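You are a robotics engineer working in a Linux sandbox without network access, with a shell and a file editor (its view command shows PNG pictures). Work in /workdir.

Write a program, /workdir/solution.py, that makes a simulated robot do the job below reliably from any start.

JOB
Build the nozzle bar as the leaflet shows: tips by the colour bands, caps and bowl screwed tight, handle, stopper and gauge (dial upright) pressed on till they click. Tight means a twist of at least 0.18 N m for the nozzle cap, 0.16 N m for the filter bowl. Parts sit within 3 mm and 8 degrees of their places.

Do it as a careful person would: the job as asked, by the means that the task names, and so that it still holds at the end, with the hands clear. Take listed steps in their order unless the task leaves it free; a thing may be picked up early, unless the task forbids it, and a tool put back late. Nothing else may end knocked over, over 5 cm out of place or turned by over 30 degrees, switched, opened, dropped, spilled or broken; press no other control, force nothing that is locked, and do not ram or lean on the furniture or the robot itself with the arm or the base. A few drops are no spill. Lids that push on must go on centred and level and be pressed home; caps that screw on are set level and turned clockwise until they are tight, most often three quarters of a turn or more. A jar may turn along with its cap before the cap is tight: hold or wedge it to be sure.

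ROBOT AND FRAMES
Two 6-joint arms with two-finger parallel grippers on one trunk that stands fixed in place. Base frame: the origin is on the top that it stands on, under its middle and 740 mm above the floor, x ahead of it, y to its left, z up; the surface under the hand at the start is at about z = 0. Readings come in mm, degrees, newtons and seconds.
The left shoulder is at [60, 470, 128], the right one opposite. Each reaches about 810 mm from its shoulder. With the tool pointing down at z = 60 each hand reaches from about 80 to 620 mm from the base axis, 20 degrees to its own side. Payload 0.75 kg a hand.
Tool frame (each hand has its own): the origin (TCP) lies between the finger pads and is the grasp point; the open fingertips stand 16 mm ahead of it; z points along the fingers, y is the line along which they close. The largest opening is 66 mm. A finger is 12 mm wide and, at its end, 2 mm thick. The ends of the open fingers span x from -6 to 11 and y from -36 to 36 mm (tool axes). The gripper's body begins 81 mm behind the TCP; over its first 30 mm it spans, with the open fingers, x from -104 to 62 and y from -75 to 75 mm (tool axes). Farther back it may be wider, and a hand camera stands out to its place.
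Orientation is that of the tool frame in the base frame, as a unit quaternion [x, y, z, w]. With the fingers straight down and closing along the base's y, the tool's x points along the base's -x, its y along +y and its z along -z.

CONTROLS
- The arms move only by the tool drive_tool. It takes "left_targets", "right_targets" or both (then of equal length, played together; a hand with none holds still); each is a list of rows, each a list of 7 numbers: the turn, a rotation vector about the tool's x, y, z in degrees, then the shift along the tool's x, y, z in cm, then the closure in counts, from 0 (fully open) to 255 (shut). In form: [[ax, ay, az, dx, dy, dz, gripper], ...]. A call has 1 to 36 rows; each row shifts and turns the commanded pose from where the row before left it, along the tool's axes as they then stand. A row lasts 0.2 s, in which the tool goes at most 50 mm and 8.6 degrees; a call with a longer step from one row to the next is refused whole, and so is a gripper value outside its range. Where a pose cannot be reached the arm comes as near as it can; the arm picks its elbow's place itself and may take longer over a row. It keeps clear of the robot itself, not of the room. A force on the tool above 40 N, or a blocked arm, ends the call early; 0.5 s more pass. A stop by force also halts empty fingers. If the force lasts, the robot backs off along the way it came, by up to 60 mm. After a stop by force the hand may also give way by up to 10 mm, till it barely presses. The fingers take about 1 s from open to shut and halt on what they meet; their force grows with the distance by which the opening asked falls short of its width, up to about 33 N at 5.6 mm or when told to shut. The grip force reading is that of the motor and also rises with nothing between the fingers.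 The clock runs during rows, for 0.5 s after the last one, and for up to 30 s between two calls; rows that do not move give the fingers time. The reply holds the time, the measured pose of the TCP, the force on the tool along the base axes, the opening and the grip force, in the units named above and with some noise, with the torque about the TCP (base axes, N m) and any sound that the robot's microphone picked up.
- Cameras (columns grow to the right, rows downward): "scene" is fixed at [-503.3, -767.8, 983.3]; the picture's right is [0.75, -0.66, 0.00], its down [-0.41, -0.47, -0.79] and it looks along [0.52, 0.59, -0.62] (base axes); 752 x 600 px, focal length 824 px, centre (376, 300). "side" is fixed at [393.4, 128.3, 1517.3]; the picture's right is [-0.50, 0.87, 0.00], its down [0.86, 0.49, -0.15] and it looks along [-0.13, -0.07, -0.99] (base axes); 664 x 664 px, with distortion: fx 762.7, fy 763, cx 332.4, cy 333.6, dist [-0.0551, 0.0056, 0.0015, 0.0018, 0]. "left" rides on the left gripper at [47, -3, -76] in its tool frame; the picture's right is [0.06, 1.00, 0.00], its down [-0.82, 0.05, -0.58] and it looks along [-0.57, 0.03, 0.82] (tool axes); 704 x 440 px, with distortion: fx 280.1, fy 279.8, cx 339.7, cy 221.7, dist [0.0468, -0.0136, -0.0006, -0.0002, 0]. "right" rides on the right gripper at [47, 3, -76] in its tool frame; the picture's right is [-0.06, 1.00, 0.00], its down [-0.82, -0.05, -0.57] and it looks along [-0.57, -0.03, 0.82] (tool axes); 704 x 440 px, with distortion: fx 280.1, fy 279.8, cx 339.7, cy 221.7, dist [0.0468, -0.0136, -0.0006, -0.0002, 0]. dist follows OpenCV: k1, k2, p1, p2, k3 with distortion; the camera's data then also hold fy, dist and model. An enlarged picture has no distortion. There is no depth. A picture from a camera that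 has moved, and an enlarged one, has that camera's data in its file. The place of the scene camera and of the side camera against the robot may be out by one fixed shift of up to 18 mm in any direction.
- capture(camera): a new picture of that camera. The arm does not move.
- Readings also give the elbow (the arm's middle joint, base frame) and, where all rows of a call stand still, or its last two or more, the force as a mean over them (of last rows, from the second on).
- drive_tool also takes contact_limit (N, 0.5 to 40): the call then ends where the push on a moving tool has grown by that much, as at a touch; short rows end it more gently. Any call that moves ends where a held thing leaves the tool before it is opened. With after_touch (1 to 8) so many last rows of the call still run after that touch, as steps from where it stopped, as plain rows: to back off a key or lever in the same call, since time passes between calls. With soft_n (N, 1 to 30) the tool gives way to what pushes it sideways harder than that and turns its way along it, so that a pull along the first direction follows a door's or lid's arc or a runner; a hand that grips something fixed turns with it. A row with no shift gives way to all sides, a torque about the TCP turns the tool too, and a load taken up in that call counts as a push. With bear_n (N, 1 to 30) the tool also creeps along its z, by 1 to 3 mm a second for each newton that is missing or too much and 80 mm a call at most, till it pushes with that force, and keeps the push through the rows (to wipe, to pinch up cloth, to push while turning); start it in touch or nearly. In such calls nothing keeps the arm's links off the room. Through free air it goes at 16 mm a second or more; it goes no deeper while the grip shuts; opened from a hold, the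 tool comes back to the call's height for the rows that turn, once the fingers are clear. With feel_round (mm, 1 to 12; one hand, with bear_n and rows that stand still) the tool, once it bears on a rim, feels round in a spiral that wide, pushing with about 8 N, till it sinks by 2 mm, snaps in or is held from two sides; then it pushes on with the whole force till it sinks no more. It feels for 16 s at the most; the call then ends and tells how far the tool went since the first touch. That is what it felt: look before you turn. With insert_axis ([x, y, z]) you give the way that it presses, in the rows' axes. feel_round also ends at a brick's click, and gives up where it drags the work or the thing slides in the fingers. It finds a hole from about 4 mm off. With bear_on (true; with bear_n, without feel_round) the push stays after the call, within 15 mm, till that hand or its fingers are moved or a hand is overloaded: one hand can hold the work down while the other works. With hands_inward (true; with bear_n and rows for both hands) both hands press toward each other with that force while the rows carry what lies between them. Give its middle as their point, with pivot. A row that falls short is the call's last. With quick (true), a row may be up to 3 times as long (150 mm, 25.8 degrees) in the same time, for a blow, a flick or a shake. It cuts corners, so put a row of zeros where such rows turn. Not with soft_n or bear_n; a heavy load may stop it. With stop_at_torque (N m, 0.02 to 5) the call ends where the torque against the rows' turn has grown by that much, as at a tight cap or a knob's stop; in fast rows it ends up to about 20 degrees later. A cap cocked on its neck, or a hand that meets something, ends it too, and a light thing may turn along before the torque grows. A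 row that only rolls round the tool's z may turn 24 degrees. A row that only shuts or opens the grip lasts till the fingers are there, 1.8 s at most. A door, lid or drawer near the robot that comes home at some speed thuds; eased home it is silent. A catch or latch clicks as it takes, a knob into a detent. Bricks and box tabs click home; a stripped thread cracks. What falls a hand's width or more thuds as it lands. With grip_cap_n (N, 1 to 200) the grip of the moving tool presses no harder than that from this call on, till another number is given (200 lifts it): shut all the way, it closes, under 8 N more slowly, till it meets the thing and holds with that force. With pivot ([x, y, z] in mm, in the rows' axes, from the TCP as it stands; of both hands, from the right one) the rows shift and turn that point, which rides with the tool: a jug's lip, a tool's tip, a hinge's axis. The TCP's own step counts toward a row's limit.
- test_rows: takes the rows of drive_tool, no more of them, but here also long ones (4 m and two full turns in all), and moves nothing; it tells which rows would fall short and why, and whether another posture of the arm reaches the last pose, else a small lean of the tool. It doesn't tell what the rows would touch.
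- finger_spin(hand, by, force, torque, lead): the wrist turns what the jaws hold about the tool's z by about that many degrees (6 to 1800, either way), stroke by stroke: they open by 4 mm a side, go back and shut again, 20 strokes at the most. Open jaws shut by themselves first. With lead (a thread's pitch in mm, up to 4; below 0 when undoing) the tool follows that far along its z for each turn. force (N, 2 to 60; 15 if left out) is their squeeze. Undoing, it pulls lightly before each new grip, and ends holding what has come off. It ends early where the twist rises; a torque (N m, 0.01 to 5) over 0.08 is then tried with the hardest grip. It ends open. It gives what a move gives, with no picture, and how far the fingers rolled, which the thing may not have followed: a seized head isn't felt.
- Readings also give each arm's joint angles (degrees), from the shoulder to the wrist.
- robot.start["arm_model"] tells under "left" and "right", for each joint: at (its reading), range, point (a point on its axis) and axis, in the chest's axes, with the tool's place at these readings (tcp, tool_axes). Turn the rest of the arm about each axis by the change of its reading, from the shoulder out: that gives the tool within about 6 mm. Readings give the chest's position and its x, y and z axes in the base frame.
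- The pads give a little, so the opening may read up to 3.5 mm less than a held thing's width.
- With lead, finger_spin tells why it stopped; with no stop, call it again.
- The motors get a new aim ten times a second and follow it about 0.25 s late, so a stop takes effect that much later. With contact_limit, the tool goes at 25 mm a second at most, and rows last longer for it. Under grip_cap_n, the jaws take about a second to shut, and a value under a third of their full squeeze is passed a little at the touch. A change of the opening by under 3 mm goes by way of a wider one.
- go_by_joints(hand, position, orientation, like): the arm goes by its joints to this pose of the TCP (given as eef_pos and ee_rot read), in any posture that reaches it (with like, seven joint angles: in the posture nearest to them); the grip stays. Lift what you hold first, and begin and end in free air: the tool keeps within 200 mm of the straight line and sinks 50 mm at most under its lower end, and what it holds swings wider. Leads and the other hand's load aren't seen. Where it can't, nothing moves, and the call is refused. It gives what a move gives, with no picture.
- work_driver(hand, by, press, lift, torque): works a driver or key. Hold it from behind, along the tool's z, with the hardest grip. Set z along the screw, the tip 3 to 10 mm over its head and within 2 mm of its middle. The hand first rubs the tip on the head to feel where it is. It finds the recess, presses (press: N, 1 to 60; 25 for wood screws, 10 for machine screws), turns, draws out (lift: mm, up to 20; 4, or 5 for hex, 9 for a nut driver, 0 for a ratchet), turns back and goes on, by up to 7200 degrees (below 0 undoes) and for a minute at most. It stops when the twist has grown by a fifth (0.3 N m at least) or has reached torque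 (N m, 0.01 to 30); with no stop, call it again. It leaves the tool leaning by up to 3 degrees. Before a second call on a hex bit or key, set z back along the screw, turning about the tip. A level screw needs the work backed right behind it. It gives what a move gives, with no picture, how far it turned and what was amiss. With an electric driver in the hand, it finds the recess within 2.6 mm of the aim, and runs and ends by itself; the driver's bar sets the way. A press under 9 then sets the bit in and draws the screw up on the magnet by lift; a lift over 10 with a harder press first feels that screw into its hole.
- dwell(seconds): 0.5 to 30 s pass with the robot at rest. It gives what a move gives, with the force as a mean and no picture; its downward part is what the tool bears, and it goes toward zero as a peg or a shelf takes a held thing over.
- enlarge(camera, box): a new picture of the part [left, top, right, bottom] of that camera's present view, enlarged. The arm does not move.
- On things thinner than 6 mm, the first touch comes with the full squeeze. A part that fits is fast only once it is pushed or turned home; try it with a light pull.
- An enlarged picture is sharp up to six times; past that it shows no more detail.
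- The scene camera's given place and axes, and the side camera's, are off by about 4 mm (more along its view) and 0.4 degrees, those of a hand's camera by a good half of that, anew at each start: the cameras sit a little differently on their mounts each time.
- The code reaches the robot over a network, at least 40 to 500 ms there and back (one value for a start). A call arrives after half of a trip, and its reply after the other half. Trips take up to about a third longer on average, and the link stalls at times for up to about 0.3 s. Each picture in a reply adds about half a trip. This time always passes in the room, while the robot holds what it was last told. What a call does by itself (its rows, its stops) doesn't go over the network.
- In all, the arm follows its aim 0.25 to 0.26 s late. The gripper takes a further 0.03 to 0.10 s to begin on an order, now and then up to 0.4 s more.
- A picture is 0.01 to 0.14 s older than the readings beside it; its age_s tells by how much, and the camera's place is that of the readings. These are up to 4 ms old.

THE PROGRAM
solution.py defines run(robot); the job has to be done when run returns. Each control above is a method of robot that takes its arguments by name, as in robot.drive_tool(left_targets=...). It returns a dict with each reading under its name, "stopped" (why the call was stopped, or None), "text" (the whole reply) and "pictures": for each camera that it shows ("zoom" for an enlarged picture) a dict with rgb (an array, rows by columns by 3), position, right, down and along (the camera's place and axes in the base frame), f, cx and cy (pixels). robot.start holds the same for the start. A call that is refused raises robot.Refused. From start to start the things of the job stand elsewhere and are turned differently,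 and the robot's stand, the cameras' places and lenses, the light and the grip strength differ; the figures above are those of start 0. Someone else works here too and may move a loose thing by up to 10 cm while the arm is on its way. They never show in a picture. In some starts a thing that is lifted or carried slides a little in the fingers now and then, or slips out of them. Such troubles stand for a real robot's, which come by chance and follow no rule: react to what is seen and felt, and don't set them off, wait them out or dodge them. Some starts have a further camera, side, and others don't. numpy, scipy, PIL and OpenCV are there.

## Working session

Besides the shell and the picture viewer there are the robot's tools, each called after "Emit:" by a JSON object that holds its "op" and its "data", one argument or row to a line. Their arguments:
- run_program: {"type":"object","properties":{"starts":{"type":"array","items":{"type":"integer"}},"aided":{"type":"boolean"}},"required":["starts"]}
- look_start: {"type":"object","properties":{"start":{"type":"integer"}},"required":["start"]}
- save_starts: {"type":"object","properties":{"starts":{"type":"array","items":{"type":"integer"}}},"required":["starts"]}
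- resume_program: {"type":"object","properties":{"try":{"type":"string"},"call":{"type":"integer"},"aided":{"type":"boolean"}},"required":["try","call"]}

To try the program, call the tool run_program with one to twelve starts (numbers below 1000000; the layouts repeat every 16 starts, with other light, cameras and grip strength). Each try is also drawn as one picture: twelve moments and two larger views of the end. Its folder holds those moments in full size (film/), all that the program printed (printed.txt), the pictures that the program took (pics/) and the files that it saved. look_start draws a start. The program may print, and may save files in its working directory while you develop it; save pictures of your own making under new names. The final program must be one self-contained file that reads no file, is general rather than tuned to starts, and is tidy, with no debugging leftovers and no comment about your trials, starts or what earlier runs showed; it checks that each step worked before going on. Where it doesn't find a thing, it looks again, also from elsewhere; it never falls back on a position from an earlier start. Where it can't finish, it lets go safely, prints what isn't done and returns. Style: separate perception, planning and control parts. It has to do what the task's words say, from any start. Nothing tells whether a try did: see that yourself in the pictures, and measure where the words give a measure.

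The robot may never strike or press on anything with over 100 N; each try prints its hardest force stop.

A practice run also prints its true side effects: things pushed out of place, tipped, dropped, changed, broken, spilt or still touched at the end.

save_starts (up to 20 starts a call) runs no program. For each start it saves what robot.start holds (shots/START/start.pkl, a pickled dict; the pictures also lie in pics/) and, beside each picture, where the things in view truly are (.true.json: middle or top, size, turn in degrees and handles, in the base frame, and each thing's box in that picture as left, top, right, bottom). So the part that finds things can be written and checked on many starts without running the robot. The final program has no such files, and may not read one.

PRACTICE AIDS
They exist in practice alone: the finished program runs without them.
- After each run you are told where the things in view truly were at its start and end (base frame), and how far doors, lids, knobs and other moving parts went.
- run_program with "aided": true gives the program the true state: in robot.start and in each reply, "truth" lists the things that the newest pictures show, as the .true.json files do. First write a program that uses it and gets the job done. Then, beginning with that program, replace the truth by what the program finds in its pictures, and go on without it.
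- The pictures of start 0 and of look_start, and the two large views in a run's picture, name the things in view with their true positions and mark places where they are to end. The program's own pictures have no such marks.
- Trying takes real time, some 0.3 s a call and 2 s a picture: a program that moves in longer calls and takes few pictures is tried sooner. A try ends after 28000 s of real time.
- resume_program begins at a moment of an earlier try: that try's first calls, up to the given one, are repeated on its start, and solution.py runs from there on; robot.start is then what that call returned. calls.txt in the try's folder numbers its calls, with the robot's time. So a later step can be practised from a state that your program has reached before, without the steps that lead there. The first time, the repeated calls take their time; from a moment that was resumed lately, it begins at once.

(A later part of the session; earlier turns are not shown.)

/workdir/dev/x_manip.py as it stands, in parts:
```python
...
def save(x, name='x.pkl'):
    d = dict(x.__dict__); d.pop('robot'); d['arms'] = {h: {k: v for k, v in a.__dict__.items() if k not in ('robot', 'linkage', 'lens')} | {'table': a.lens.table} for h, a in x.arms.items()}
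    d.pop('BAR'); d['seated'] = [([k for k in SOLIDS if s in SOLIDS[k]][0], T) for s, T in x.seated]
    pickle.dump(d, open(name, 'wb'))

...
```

Emit:
{"op": "run_program", "data": {
  "starts": [400,401,402,403,404,406,408,409,411,412,413,415]
}}

```text
start 400: the program ran to its end; ended at 1238 s after 883 calls; force stops 0; side effects: none; picture: runs/047_start400/film.png
truly, at the start (base frame, mm): strainer middle [107.0, 161.0, 16.0], turned 35.0 degrees; strainer middle [453.0, 75.0, 16.0], turned 58.0 degrees; strainer middle [138.0, 17.0, 16.0], turned 44.0 degrees; strainer middle [268.0, -390.0, 16.0], turned 162.0 degrees; blue nozzle tip middle [310.0, 233.0, 13.0], turned 104.0 degrees; blue nozzle tip middle [298.0, -90.0, 13.0], turned -14.0 degrees; yellow nozzle tip middle [318.0, 185.0, 13.0], turned 144.0 degrees; yellow nozzle tip middle [185.0, 16.0, 13.0], turned -104.0 degrees; filter screen middle [446.0, 262.0, 29.0], turned -154.0 degrees; nozzle cap middle [219.0, 457.0, 12.0], turned -47.0 degrees; nozzle cap middle [313.0, 363.0, 12.0], turned -161.0 degrees; nozzle cap middle [297.0, -269.0, 12.0], turned 55.0 degrees; nozzle cap middle [147.0, -261.0, 12.0], turned -154.0 degrees; filter bowl middle [405.0, 519.0, 30.0], turned -80.0 degrees; valve handle middle [415.0, -152.0, 8.0], turned 41.0 degrees; pressure gauge middle [323.0, 50.0, 20.0], turned -85.0 degrees
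truly, at the end (base frame, mm): strainer middle [370.0, 199.0, 70.0], turned 105.0 degrees; strainer middle [370.0, 129.0, 70.0], turned 64.0 degrees; strainer middle [370.0, 60.0, 70.0], turned 113.0 degrees; strainer middle [370.0, -10.0, 70.0], turned 138.0 degrees; blue nozzle tip middle [370.0, 199.0, 92.0], turned 135.0 degrees; blue nozzle tip middle [369.0, -10.0, 92.0], turned -64.0 degrees; yellow nozzle tip middle [369.0, 129.0, 92.0], turned 127.0 degrees; yellow nozzle tip middle [370.0, 60.0, 92.0], turned -83.0 degrees; filter screen middle [369.0, 340.0, 85.0], turned -147.0 degrees; nozzle cap middle [370.0, 130.0, 80.0], turned -61.0 degrees; nozzle cap middle [370.0, 200.0, 80.0], turned -165.0 degrees; nozzle cap middle [370.0, -10.0, 80.0], turned 25.0 degrees; nozzle cap middle [370.0, 60.0, 80.0], turned -178.0 degrees; filter bowl middle [370.0, 340.0, 88.0], turned -110.0 degrees; valve handle middle [370.0, 265.0, 72.0], turned 90.0 degrees; pressure gauge middle [370.0, -80.0, 74.0], turned -90.0 degrees
The nozzle bar is built.

start 401: the program ran to its end; ended at 1380 s after 979 calls; force stops 0; side effects: none; picture: runs/047_start401/film.png
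truly, at the start (base frame, mm): strainer middle [129.0, 112.0, 16.0], turned 7.0 degrees; strainer middle [209.0, 145.0, 16.0], turned 136.0 degrees; strainer middle [369.0, 68.0, 16.0], turned 86.0 degrees; strainer middle [135.0, -316.0, 16.0], turned -153.0 degrees; blue nozzle tip middle [220.0, 249.0, 13.0], turned -84.0 degrees; blue nozzle tip middle [256.0, -114.0, 13.0], turned 144.0 degrees; yellow nozzle tip middle [341.0, 220.0, 13.0], turned -10.0 degrees; yellow nozzle tip middle [346.0, -39.0, 13.0], turned 173.0 degrees; filter screen middle [432.0, 523.0, 29.0], turned 138.0 degrees; nozzle cap middle [452.0, 350.0, 12.0], turned -76.0 degrees; nozzle cap middle [447.0, 444.0, 12.0], turned -46.0 degrees; nozzle cap middle [207.0, -201.0, 12.0], turned 132.0 degrees; nozzle cap middle [190.0, -316.0, 12.0], turned -12.0 degrees; filter bowl middle [601.0, 341.0, 30.0], turned -142.0 degrees; valve handle middle [342.0, -284.0, 8.0], turned -170.0 degrees; pressure gauge middle [203.0, 70.0, 20.0], turned 105.0 degrees
truly, at the end (base frame, mm): strainer middle [420.0, 10.0, 70.0], turned 37.0 degrees; strainer middle [419.0, 150.0, 70.0], turned -167.0 degrees; strainer middle [420.0, 79.0, 70.0], turned 88.0 degrees; strainer middle [419.0, -61.0, 70.0], turned 150.0 degrees; blue nozzle tip middle [420.0, 149.0, 92.0], turned -43.0 degrees; blue nozzle tip middle [420.0, -60.0, 92.0], turned 145.0 degrees; yellow nozzle tip middle [420.0, 79.0, 92.0], turned -20.0 degrees; yellow nozzle tip middle [420.0, 10.0, 92.0], turned 169.0 degrees; filter screen middle [421.0, 290.0, 85.0], turned 116.0 degrees; nozzle cap middle [420.0, 80.0, 80.0], turned -122.0 degrees; nozzle cap middle [420.0, 150.0, 80.0], turned -86.0 degrees; nozzle cap middle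 [420.0, 10.0, 80.0], turned -84.0 degrees; nozzle cap middle [420.0, -60.0, 80.0], turned -71.0 degrees; filter bowl middle [420.0, 290.0, 88.0], turned -156.0 degrees; valve handle middle [420.0, 215.0, 72.0], turned -90.0 degrees; pressure gauge middle [420.0, -130.0, 74.0], turned -90.0 degrees
The nozzle bar is built.

start 402: the program ran to its end; ended at 1522 s after 933 calls; force stops 0; side effects: none; picture: runs/047_start402/film.png
truly, at the start (base frame, mm): strainer middle [127.0, 296.0, 16.0], turned -30.0 degrees; strainer middle [513.0, 374.0, 16.0], turned 2.0 degrees; strainer middle [214.0, 88.0, 16.0], turned 142.0 degrees; strainer middle [357.0, -131.0, 16.0], turned -150.0 degrees; blue nozzle tip middle [357.0, 135.0, 13.0], turned 48.0 degrees; blue nozzle tip middle [208.0, -208.0, 13.0], turned -91.0 degrees; yellow nozzle tip middle [251.0, 44.0, 13.0], turned -132.0 degrees; yellow nozzle tip middle [217.0, -142.0, 13.0], turned -96.0 degrees; filter screen middle [350.0, -1.0, 29.0], turned -43.0 degrees; nozzle cap middle [189.0, 255.0, 12.0], turned -101.0 degrees; nozzle cap middle [328.0, 399.0, 12.0], turned 133.0 degrees; nozzle cap middle [217.0, -258.0, 12.0], turned 2.0 degrees; nozzle cap middle [140.0, -325.0, 12.0], turned -43.0 degrees; filter bowl middle [374.0, 294.0, 30.0], turned 72.0 degrees; valve handle middle [504.0, -331.0, 8.0], turned -148.0 degrees; pressure gauge middle [295.0, -45.0, 26.0], turned -90.0 degrees
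truly, at the end (base frame, mm): strainer middle [419.0, -20.0, 70.0], turned -18.0 degrees; strainer middle [419.0, 50.0, 70.0], turned -93.0 degrees; strainer middle [421.0, -90.0, 70.0], turned 63.0 degrees; strainer middle [420.0, -160.0, 70.0], turned -177.0 degrees; blue nozzle tip middle [420.0, 50.0, 92.0], turned 92.0 degrees; blue nozzle tip middle [419.0, -160.0, 92.0], turned -113.0 degrees; yellow nozzle tip middle [420.0, -20.0, 92.0], turned -128.0 degrees; yellow nozzle tip middle [421.0, -90.0, 92.0], turned -132.0 degrees; filter screen middle [419.0, 190.0, 85.0], turned 7.0 degrees; nozzle cap middle [420.0, -20.0, 80.0], turned 170.0 degrees; nozzle cap middle [420.0, 50.0, 80.0], turned 50.0 degrees; nozzle cap middle [420.0, -90.0, 80.0], turned 25.0 degrees; nozzle cap middle [420.0, -160.0, 80.0], turned -111.0 degrees; filter bowl middle [420.0, 190.0, 88.0], turned 63.0 degrees; valve handle middle [420.0, 115.0, 72.0], turned -90.0 degrees; pressure gauge middle [420.0, -230.0, 74.0], turned -91.0 degrees
The nozzle bar is built.

start 403: the program ran to its end; ended at 1653 s after 921 calls; force stops 0; side effects: none; picture: runs/047_start403/film.png
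truly, at the start (base frame, mm): strainer middle [307.0, 353.0, 16.0], turned 177.0 degrees; strainer middle [382.0, 153.0, 16.0], turned 116.0 degrees; strainer middle [583.0, -207.0, 16.0], turned -3.0 degrees; strainer middle [464.0, -53.0, 16.0], turned 4.0 degrees; blue nozzle tip middle [235.0, 193.0, 13.0], turned -173.0 degrees; blue nozzle tip middle [239.0, -68.0, 13.0], turned 138.0 degrees; yellow nozzle tip middle [333.0, 161.0, 13.0], turned 21.0 degrees; yellow nozzle tip middle [365.0, -27.0, 13.0], turned -55.0 degrees; filter screen middle [492.0, 213.0, 29.0], turned 2.0 degrees; nozzle cap middle [114.0, 349.0, 12.0], turned -75.0 degrees; nozzle cap middle [346.0, 494.0, 12.0], turned 66.0 degrees; nozzle cap middle [306.0, -271.0, 12.0], turned -6.0 degrees; nozzle cap middle [301.0, -331.0, 12.0], turned 6.0 degrees; filter bowl middle [540.0, 459.0, 30.0], turned -105.0 degrees; valve handle middle [537.0, -298.0, 8.0], turned -68.0 degrees; pressure gauge middle [380.0, 27.0, 20.0], turned -1.0 degrees
truly, at the end (base frame, mm): strainer middle [420.0, 150.0, 70.0], turned -169.0 degrees; strainer middle [420.0, 80.0, 70.0], turned 110.0 degrees; strainer middle [419.0, -60.0, 70.0], turned -18.0 degrees; strainer middle [420.0, 10.0, 70.0], turned 42.0 degrees; blue nozzle tip middle [420.0, 149.0, 92.0], turned -129.0 degrees; blue nozzle tip middle [419.0, -60.0, 92.0], turned 75.0 degrees; yellow nozzle tip middle [420.0, 80.0, 92.0], turned 17.0 degrees; yellow nozzle tip middle [420.0, 10.0, 92.0], turned -38.0 degrees; filter screen middle [420.0, 291.0, 85.0], turned 37.0 degrees; nozzle cap middle [420.0, 80.0, 80.0], turned 167.0 degrees; nozzle cap middle [420.0, 150.0, 80.0], turned -27.0 degrees; nozzle cap middle [420.0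, 10.0, 80.0], turned -6.0 degrees; nozzle cap middle [420.0, -60.0, 80.0], turned -35.0 degrees; filter bowl middle [420.0, 290.0, 88.0], turned -130.0 degrees; valve handle middle [420.0, 215.0, 72.0], turned 90.0 degrees; pressure gauge middle [420.0, -130.0, 75.0], turned -91.0 degrees
The nozzle bar is built.

start 404: the simulator could not run this start; take another

start 406: the program ran to its end; ended at 1766 s after 1025 calls; force stops 0; side effects: none; picture: runs/047_start406/film.png
truly, at the start (base frame, mm): strainer middle [324.0, 277.0, 16.0], turned 109.0 degrees; strainer middle [560.0, 167.0, 16.0], turned 87.0 degrees; strainer middle [357.0, -162.0, 16.0], turned 179.0 degrees; strainer middle [232.0, -243.0, 16.0], turned 95.0 degrees; blue nozzle tip middle [196.0, 182.0, 13.0], turned 125.0 degrees; blue nozzle tip middle [222.0, -158.0, 13.0], turned 49.0 degrees; yellow nozzle tip middle [295.0, 105.0, 25.0], turned -90.0 degrees; yellow nozzle tip middle [238.0, -95.0, 13.0], turned -11.0 degrees; filter screen middle [422.0, 385.0, 29.0], turned 97.0 degrees; nozzle cap middle [498.0, 157.0, 12.0], turned 166.0 degrees; nozzle cap middle [494.0, 271.0, 12.0], turned 69.0 degrees; nozzle cap middle [264.0, -331.0, 12.0], turned -101.0 degrees; nozzle cap middle [173.0, -337.0, 12.0], turned 140.0 degrees; filter bowl middle [497.0, 352.0, 30.0], turned -100.0 degrees; valve handle middle [347.0, -408.0, 8.0], turned -116.0 degrees; pressure gauge middle [210.0, 60.0, 20.0], turned 10.0 degrees
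truly, at the end (base frame, mm): strainer middle [420.0, 100.0, 70.0], turned 96.0 degrees; strainer middle [420.0, 30.0, 70.0], turned 59.0 degrees; strainer middle [420.0, -110.0, 70.0], turned 178.0 degrees; strainer middle [419.0, -40.0, 70.0], turned 47.0 degrees; blue nozzle tip middle [420.0, 101.0, 92.0], turned 175.0 degrees; blue nozzle tip middle [421.0, -110.0, 92.0], turned 30.0 degrees; yellow nozzle tip middle [420.0, 30.0, 92.0], turned -92.0 degrees; yellow nozzle tip middle [420.0, -40.0, 92.0], turned -68.0 degrees; filter screen middle [420.0, 239.0, 85.0], turned 93.0 degrees; nozzle cap middle [420.0, 30.0, 80.0], turned 38.0 degrees; nozzle cap middle [420.0, 100.0, 80.0], turned 47.0 degrees; nozzle cap middle [420.0, -110.0, 80.0], turned -165.0 degrees; nozzle cap middle [420.0, -40.0, 80.0], turned 63.0 degrees; filter bowl middle [420.0, 240.0, 88.0], turned -116.0 degrees; valve handle middle [420.0, 165.0, 72.0], turned -90.0 degrees; pressure gauge middle [420.0, -180.0, 74.0], turned -90.0 degrees
The nozzle bar is built.

start 408: the program ran to its end; ended at 1361 s after 857 calls; force stops 0; side effects: none; picture: runs/047_start408/film.png
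truly, at the start (base frame, mm): strainer middle [120.0, 56.0, 16.0], turned -167.0 degrees; strainer middle [409.0, -101.0, 16.0], turned -76.0 degrees; strainer middle [214.0, 5.0, 16.0], turned -14.0 degrees; strainer middle [206.0, -388.0, 16.0], turned 107.0 degrees; blue nozzle tip middle [172.0, 201.0, 13.0], turned -22.0 degrees; blue nozzle tip middle [169.0, -145.0, 13.0], turned 101.0 degrees; yellow nozzle tip middle [293.0, 158.0, 13.0], turned -11.0 degrees; yellow nozzle tip middle [311.0, -91.0, 13.0], turned -59.0 degrees; filter screen middle [448.0, 292.0, 29.0], turned -90.0 degrees; nozzle cap middle [336.0, 294.0, 12.0], turned 9.0 degrees; nozzle cap middle [231.0, 395.0, 12.0], turned -179.0 degrees; nozzle cap middle [477.0, -344.0, 12.0], turned 6.0 degrees; nozzle cap middle [326.0, -282.0, 12.0], turned 116.0 degrees; filter bowl middle [615.0, 320.0, 30.0], turned -54.0 degrees; valve handle middle [389.0, -403.0, 8.0], turned -106.0 degrees; pressure gauge middle [443.0, 59.0, 20.0], turned 45.0 degrees
truly, at the end (base frame, mm): strainer middle [370.0, 100.0, 70.0], turned -92.0 degrees; strainer middle [370.0, -40.0, 70.0], turned -68.0 degrees; strainer middle [370.0, 30.0, 70.0], turned 29.0 degrees; strainer middle [371.0, -110.0, 70.0], turned 80.0 degrees; blue nozzle tip middle [370.0, 100.0, 92.0], turned 24.0 degrees; blue nozzle tip middle [370.0, -110.0, 92.0], turned 78.0 degrees; yellow nozzle tip middle [369.0, 30.0, 92.0], turned 0.0 degrees; yellow nozzle tip middle [370.0, -40.0, 92.0], turned -109.0 degrees; filter screen middle [370.0, 240.0, 85.0], turned -72.0 degrees; nozzle cap middle [370.0, 100.0, 80.0], turned 4.0 degrees; nozzle cap middle [370.0, 30.0, 80.0], turned 102.0 degrees; nozzle cap middle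 [370.0, -40.0, 80.0], turned -76.0 degrees; nozzle cap middle [370.0, -110.0, 80.0], turned 69.0 degrees; filter bowl middle [370.0, 240.0, 88.0], turned -76.0 degrees; valve handle middle [370.0, 165.0, 72.0], turned -90.0 degrees; pressure gauge middle [370.0, -180.0, 74.0], turned -91.0 degrees
The nozzle bar is built.

start 409: the program ran to its end; ended at 1885 s after 1057 calls; force stops 0; side effects: none; picture: runs/047_start409/film.png
truly, at the start (base frame, mm): strainer middle [308.0, 232.0, 16.0], turned 56.0 degrees; strainer middle [249.0, 422.0, 16.0], turned -112.0 degrees; strainer middle [123.0, -13.0, 16.0], turned 161.0 degrees; strainer middle [172.0, 11.0, 16.0], turned -101.0 degrees; blue nozzle tip middle [192.0, 234.0, 13.0], turned 73.0 degrees; blue nozzle tip middle [311.0, -57.0, 13.0], turned -25.0 degrees; yellow nozzle tip middle [245.0, 205.0, 25.0], turned -90.0 degrees; yellow nozzle tip middle [280.0, -8.0, 13.0], turned -123.0 degrees; filter screen middle [204.0, 510.0, 29.0], turned -174.0 degrees; nozzle cap middle [135.0, 344.0, 12.0], turned 21.0 degrees; nozzle cap middle [195.0, 429.0, 12.0], turned -12.0 degrees; nozzle cap middle [294.0, -227.0, 12.0], turned -50.0 degrees; nozzle cap middle [174.0, -198.0, 12.0], turned 82.0 degrees; filter bowl middle [460.0, 456.0, 30.0], turned -69.0 degrees; valve handle middle [431.0, -249.0, 8.0], turned 149.0 degrees; pressure gauge middle [205.0, 104.0, 15.0], turned -132.0 degrees
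truly, at the end (base frame, mm): strainer middle [370.0, 130.0, 70.0], turned 56.0 degrees; strainer middle [370.0, 199.0, 70.0], turned -96.0 degrees; strainer middle [369.0, -10.0, 70.0], turned -114.0 degrees; strainer middle [369.0, 60.0, 70.0], turned -76.0 degrees; blue nozzle tip middle [370.0, 199.0, 92.0], turned 135.0 degrees; blue nozzle tip middle [370.0, -10.0, 92.0], turned -78.0 degrees; yellow nozzle tip middle [370.0, 130.0, 92.0], turned -81.0 degrees; yellow nozzle tip middle [370.0, 60.0, 92.0], turned -110.0 degrees; filter screen middle [370.0, 340.0, 85.0], turned 163.0 degrees; nozzle cap middle [370.0, 200.0, 80.0], turned 23.0 degrees; nozzle cap middle [370.0, 130.0, 80.0], turned -108.0 degrees; nozzle cap middle [370.0, -10.0, 80.0], turned -120.0 degrees; nozzle cap middle [370.0, 60.0, 80.0], turned 59.0 degrees; filter bowl middle [370.0, 340.0, 88.0], turned -90.0 degrees; valve handle middle [370.0, 265.0, 72.0], turned -91.0 degrees; pressure gauge middle [370.0, -80.0, 74.0], turned -90.0 degrees
nozzle cap 1: stopped in row 13 (left hand): the held thing left the tool; the commanded pose is now the measured one
stopper: stopped in row 19 (right hand): the held thing left the tool; the commanded pose is now the measured one
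The nozzle bar is built.

start 411: the program ran to its end; ended at 1500 s after 999 calls; force stops 0; side effects: none; picture: runs/047_start411/film.png
truly, at the start (base frame, mm): strainer middle [165.0, 277.0, 16.0], turned -146.0 degrees; strainer middle [462.0, -157.0, 16.0], turned -76.0 degrees; strainer middle [155.0, -246.0, 16.0], turned -144.0 degrees; strainer middle [110.0, -113.0, 16.0], turned 20.0 degrees; blue nozzle tip middle [348.0, 132.0, 13.0], turned -72.0 degrees; blue nozzle tip middle [236.0, -186.0, 13.0], turned -67.0 degrees; yellow nozzle tip middle [248.0, 87.0, 8.0], turned -143.0 degrees; yellow nozzle tip middle [347.0, -120.0, 13.0], turned -137.0 degrees; filter screen middle [454.0, -49.0, 29.0], turned -5.0 degrees; nozzle cap middle [280.0, 258.0, 12.0], turned 147.0 degrees; nozzle cap middle [188.0, 341.0, 12.0], turned -142.0 degrees; nozzle cap middle [426.0, -358.0, 12.0], turned -178.0 degrees; nozzle cap middle [396.0, -477.0, 12.0], turned 13.0 degrees; filter bowl middle [404.0, 341.0, 30.0], turned -95.0 degrees; valve handle middle [617.0, -357.0, 8.0], turned 75.0 degrees; pressure gauge middle [229.0, -29.0, 20.0], turned 178.0 degrees
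truly, at the end (base frame, mm): strainer middle [420.0, 49.0, 70.0], turned 89.0 degrees; strainer middle [420.0, -160.0, 70.0], turned -74.0 degrees; strainer middle [419.0, -90.0, 70.0], turned 155.0 degrees; strainer middle [420.0, -20.0, 70.0], turned -18.0 degrees; blue nozzle tip middle [420.0, 49.0, 92.0], turned -47.0 degrees; blue nozzle tip middle [420.0, -160.0, 92.0], turned -86.0 degrees; yellow nozzle tip middle [420.0, -20.0, 92.0], turned 9.0 degrees; yellow nozzle tip middle [419.0, -90.0, 92.0], turned 173.0 degrees; filter screen middle [420.0, 190.0, 85.0], turned 96.0 degrees; nozzle cap middle [420.0, 50.0, 80.0], turned 173.0 degrees; nozzle cap middle [420.0, -20.0, 80.0], turned -2.0 degrees; nozzle cap middle [420.0, -160.0, 80.0], turned 116.0 degrees; nozzle cap middle [420.0, -90.0, 80.0], turned -105.0 degrees; filter bowl middle [420.0, 190.0, 88.0], turned -110.0 degrees; valve handle middle [420.0, 115.0, 72.0], turned 90.0 degrees; pressure gauge middle [420.0, -230.0, 74.0], turned -90.0 degrees
pressure gauge: the pressure gauge hasn't clicked
The nozzle bar is built.

start 412: the program ran to its end; ended at 1926 s after 1009 calls; force stops 0; side effects: none; picture: runs/047_start412/film.png
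truly, at the start (base frame, mm): strainer middle [364.0, 60.0, 16.0], turned 21.0 degrees; strainer middle [374.0, -38.0, 16.0], turned -48.0 degrees; strainer middle [451.0, 170.0, 16.0], turned -117.0 degrees; strainer middle [353.0, 133.0, 16.0], turned 176.0 degrees; blue nozzle tip middle [249.0, 204.0, 13.0], turned 138.0 degrees; blue nozzle tip middle [202.0, -137.0, 13.0], turned -86.0 degrees; yellow nozzle tip middle [295.0, 155.0, 25.0], turned -90.0 degrees; yellow nozzle tip middle [212.0, -55.0, 13.0], turned 89.0 degrees; filter screen middle [359.0, 282.0, 29.0], turned 125.0 degrees; nozzle cap middle [177.0, 217.0, 12.0], turned -169.0 degrees; nozzle cap middle [254.0, 364.0, 12.0], turned -95.0 degrees; nozzle cap middle [246.0, -265.0, 12.0], turned 62.0 degrees; nozzle cap middle [82.0, -214.0, 12.0], turned 35.0 degrees; filter bowl middle [469.0, 318.0, 30.0], turned 65.0 degrees; valve handle middle [460.0, -295.0, 8.0], turned 21.0 degrees; pressure gauge middle [215.0, 34.0, 20.0], turned -28.0 degrees
truly, at the end (base frame, mm): strainer middle [420.0, 10.0, 70.0], turned -25.0 degrees; strainer middle [420.0, -59.0, 70.0], turned -60.0 degrees; strainer middle [420.0, 150.0, 70.0], turned -105.0 degrees; strainer middle [419.0, 80.0, 70.0], turned 178.0 degrees; blue nozzle tip middle [421.0, 149.0, 92.0], turned 141.0 degrees; blue nozzle tip middle [420.0, -60.0, 92.0], turned -151.0 degrees; yellow nozzle tip middle [420.0, 80.0, 92.0], turned -80.0 degrees; yellow nozzle tip middle [420.0, 9.0, 92.0], turned 44.0 degrees; filter screen middle [420.0, 289.0, 85.0], turned 160.0 degrees; nozzle cap middle [420.0, 80.0, 80.0], turned 133.0 degrees; nozzle cap middle [420.0, 150.0, 80.0], turned -82.0 degrees; nozzle cap middle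 [420.0, -60.0, 80.0], turned -156.0 degrees; nozzle cap middle [420.0, 10.0, 80.0], turned -161.0 degrees; filter bowl middle [420.0, 290.0, 88.0], turned 43.0 degrees; valve handle middle [420.0, 215.0, 72.0], turned 89.0 degrees; pressure gauge middle [420.0, -130.0, 74.0], turned -90.0 degrees
The nozzle bar is built.

start 413: the program ran to its end; ended at 1813 s after 1015 calls; force stops 0; side effects: none; picture: runs/047_start413/film.png
truly, at the start (base frame, mm): strainer middle [267.0, 151.0, 16.0], turned 179.0 degrees; strainer middle [215.0, 405.0, 16.0], turned 87.0 degrees; strainer middle [140.0, -360.0, 16.0], turned 146.0 degrees; strainer middle [294.0, 88.0, 16.0], turned 146.0 degrees; blue nozzle tip middle [231.0, 226.0, 13.0], turned 165.0 degrees; blue nozzle tip middle [133.0, -137.0, 13.0], turned -107.0 degrees; yellow nozzle tip middle [138.0, 162.0, 8.0], turned -41.0 degrees; yellow nozzle tip middle [245.0, -33.0, 13.0], turned -55.0 degrees; filter screen middle [379.0, 421.0, 29.0], turned 25.0 degrees; nozzle cap middle [186.0, 335.0, 12.0], turned -122.0 degrees; nozzle cap middle [383.0, 303.0, 12.0], turned -93.0 degrees; nozzle cap middle [187.0, -256.0, 12.0], turned 88.0 degrees; nozzle cap middle [54.0, -262.0, 12.0], turned -87.0 degrees; filter bowl middle [507.0, 320.0, 30.0], turned -101.0 degrees; valve handle middle [299.0, -376.0, 8.0], turned 15.0 degrees; pressure gauge middle [125.0, 75.0, 20.0], turned -156.0 degrees
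truly, at the end (base frame, mm): strainer middle [319.0, 80.0, 70.0], turned -165.0 degrees; strainer middle [320.0, 150.0, 70.0], turned 104.0 degrees; strainer middle [320.0, -59.0, 70.0], turned 87.0 degrees; strainer middle [320.0, 10.0, 70.0], turned 156.0 degrees; blue nozzle tip middle [319.0, 149.0, 92.0], turned 170.0 degrees; blue nozzle tip middle [320.0, -60.0, 92.0], turned 168.0 degrees; yellow nozzle tip middle [319.0, 80.0, 92.0], turned -74.0 degrees; yellow nozzle tip middle [321.0, 11.0, 92.0], turned -46.0 degrees; filter screen middle [320.0, 290.0, 85.0], turned 14.0 degrees; nozzle cap middle [320.0, 80.0, 80.0], turned 165.0 degrees; nozzle cap middle [320.0, 150.0, 80.0], turned -102.0 degrees; nozzle cap middle [320.0, -60.0, 80.0], turned 25.0 degrees; nozzle cap middle [320.0, 10.0, 80.0], turned 98.0 degrees; filter bowl middle [320.0, 290.0, 88.0], turned -115.0 degrees; valve handle middle [320.0, 215.0, 72.0], turned 90.0 degrees; pressure gauge middle [320.0, -130.0, 74.0], turned -90.0 degrees
The nozzle bar is built.

start 415: the program ran to its end; ended at 1609 s after 833 calls; force stops 0; side effects: none; picture: runs/047_start415/film.png
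truly, at the start (base frame, mm): strainer middle [327.0, 101.0, 16.0], turned -167.0 degrees; strainer middle [424.0, 158.0, 16.0], turned -12.0 degrees; strainer middle [455.0, -141.0, 16.0], turned 83.0 degrees; strainer middle [518.0, -272.0, 16.0], turned 58.0 degrees; blue nozzle tip middle [299.0, 142.0, 13.0], turned 94.0 degrees; blue nozzle tip middle [318.0, -151.0, 13.0], turned 129.0 degrees; yellow nozzle tip middle [165.0, 115.0, 13.0], turned 64.0 degrees; yellow nozzle tip middle [295.0, -82.0, 13.0], turned 93.0 degrees; filter screen middle [266.0, 505.0, 29.0], turned -156.0 degrees; nozzle cap middle [148.0, 245.0, 12.0], turned 62.0 degrees; nozzle cap middle [75.0, 231.0, 12.0], turned 135.0 degrees; nozzle cap middle [129.0, -206.0, 12.0], turned -113.0 degrees; nozzle cap middle [24.0, -288.0, 12.0], turned 39.0 degrees; filter bowl middle [416.0, 357.0, 30.0], turned 49.0 degrees; valve handle middle [354.0, -421.0, 8.0], turned -73.0 degrees; pressure gauge middle [114.0, -7.0, 20.0], turned 73.0 degrees
truly, at the end (base frame, mm): strainer middle [370.0, 29.0, 70.0], turned -166.0 degrees; strainer middle [369.0, 100.0, 70.0], turned -37.0 degrees; strainer middle [369.0, -41.0, 70.0], turned 30.0 degrees; strainer middle [370.0, -110.0, 70.0], turned 85.0 degrees; blue nozzle tip middle [369.0, 100.0, 92.0], turned 140.0 degrees; blue nozzle tip middle [370.0, -110.0, 92.0], turned 128.0 degrees; yellow nozzle tip middle [371.0, 29.0, 92.0], turned 97.0 degrees; yellow nozzle tip middle [370.0, -41.0, 92.0], turned 57.0 degrees; filter screen middle [370.0, 239.0, 85.0], turned -172.0 degrees; nozzle cap middle [370.0, 100.0, 80.0], turned 95.0 degrees; nozzle cap middle [370.0, 30.0, 80.0], turned 91.0 degrees; nozzle cap middle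 [370.0, -40.0, 80.0], turned 139.0 degrees; nozzle cap middle [370.0, -110.0, 80.0], turned -83.0 degrees; filter bowl middle [370.0, 240.0, 88.0], turned 30.0 degrees; valve handle middle [370.0, 165.0, 72.0], turned -91.0 degrees; pressure gauge middle [370.0, -180.0, 74.0], turned -90.0 degrees
The nozzle bar is built.
```

```bash
cd /workdir; python3 - <<'EOF'
import glob,os,json
from PIL import Image, ImageDraw
ds=[d for d in sorted(glob.glob('runs/047_start*')) if os.path.exists(d+'/film.png')]
W,H=400,300
sheet=Image.new('RGB',(W*4,H*3))
for i,d in enumerate(ds):
    fs=sorted(glob.glob(d+'/pics/*_zoom.png'),key=lambda f:int(os.path.basename(f).split('_')[0]))
    im=Image.open(fs[-1]).convert('RGB'); im=im.resize((W,int(W*im.height/im.width)))
    ImageDraw.Draw(im).text((4,4),d[-3:],fill=(255,0,0)); sheet.paste(im,(i%4*W,i//4*H))
sheet.save('dev/end047_zoom.png')
sheet=Image.new('RGB',(W*4,H*3))
for i,d in enumerate(ds):
    im=Image.open(sorted(glob.glob(d+'/film/*.png'))[-1]).convert('RGB').crop((190,70,510,310)).resize((W,H),Image.LANCZOS)
    ImageDraw.Draw(im).text((4,4),d[-3:],fill=(255,0,0)); sheet.paste(im,(i%4*W,i//4*H))
sheet.save('dev/end047_scene.png')
EOF
cmp solution.py runs/047_start400/solution.py && echo same; grep -n -i -E "trial|start [0-9]|earlier run|debug|TODO" solution.py; grep -n "print(" solution.py
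```

```text
same
2840:                    print(f"{step.name}: {setback}")
2851:        print(f"Nothing is done: {setback}")
2856:    print("Not done: " + ", ".join(undone) if undone else "The nozzle bar is built.")
```

View /workdir/dev/end047_zoom.png

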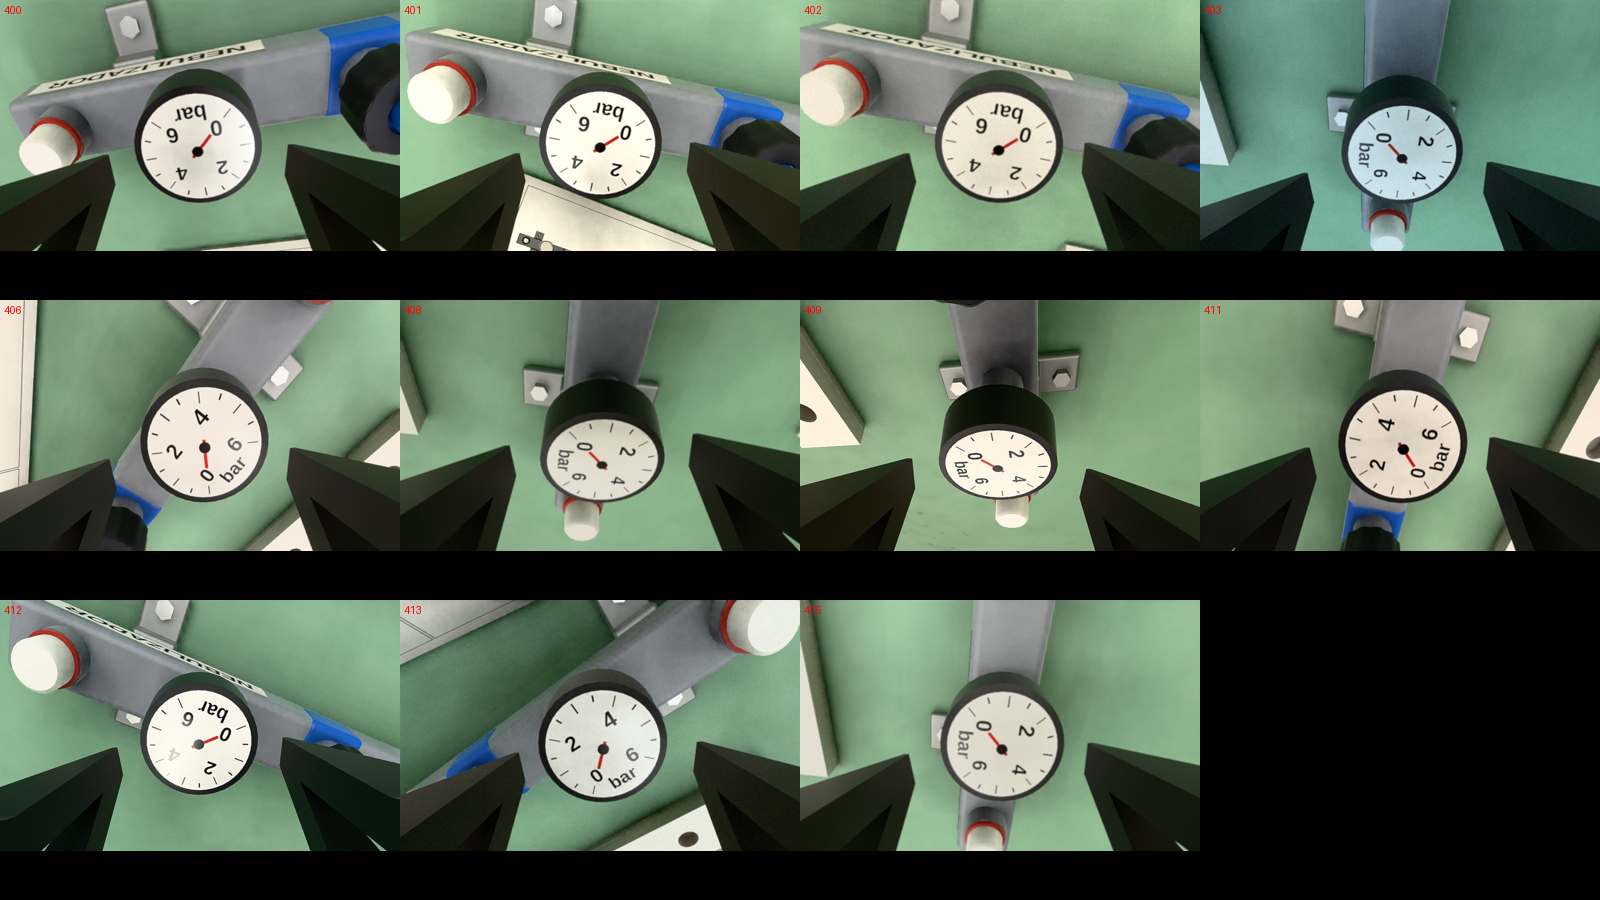

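View /workdir/dev/end047_scene.png

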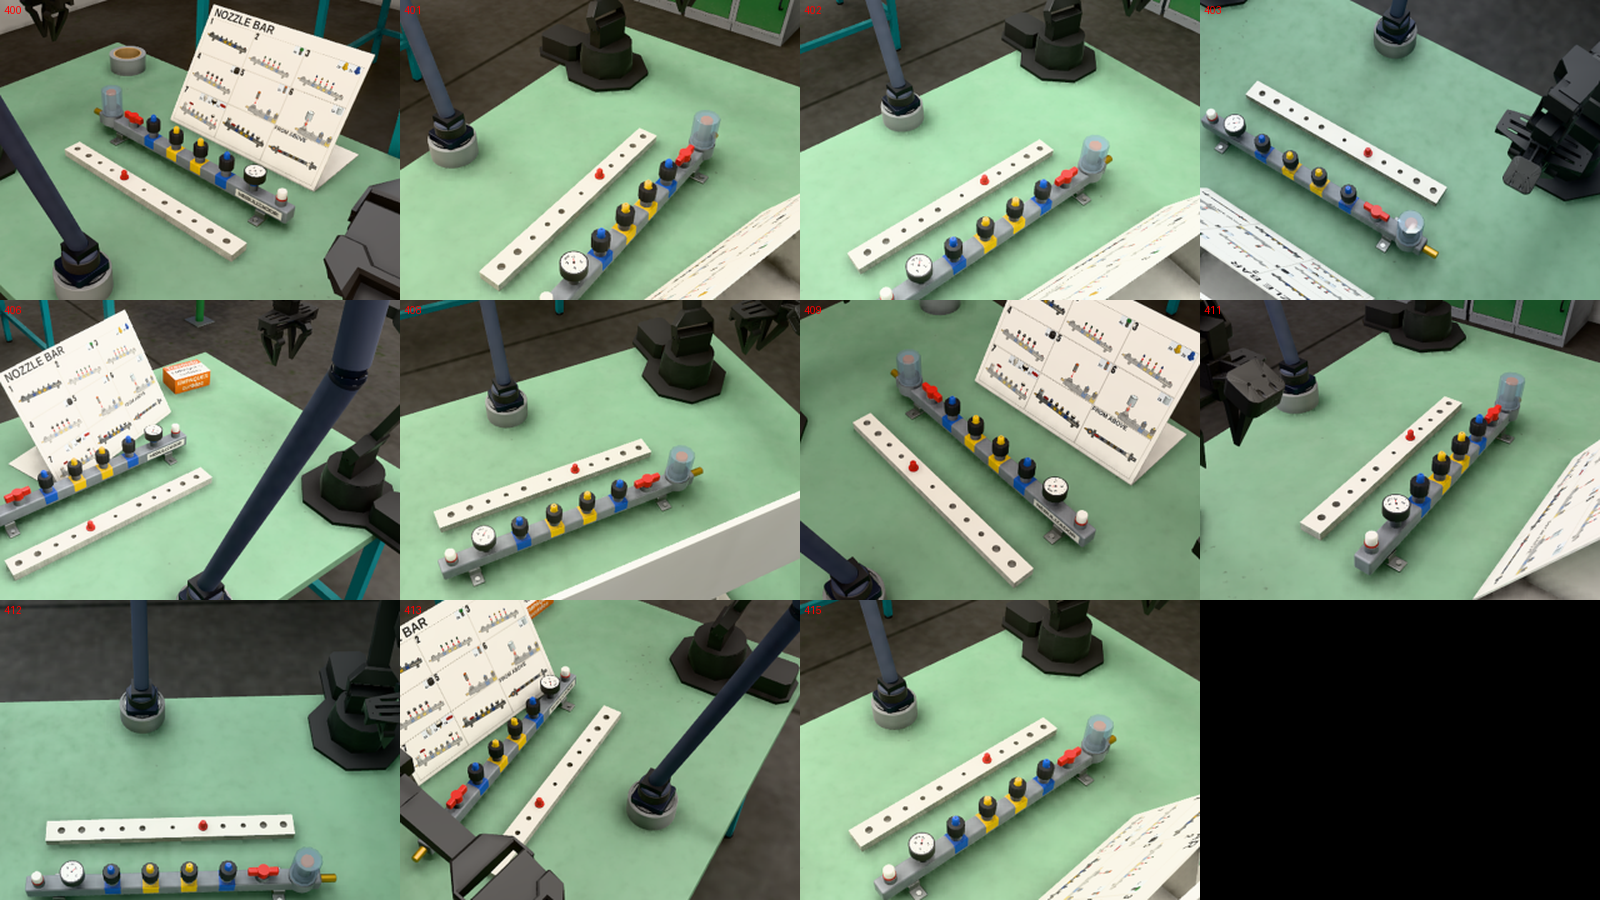

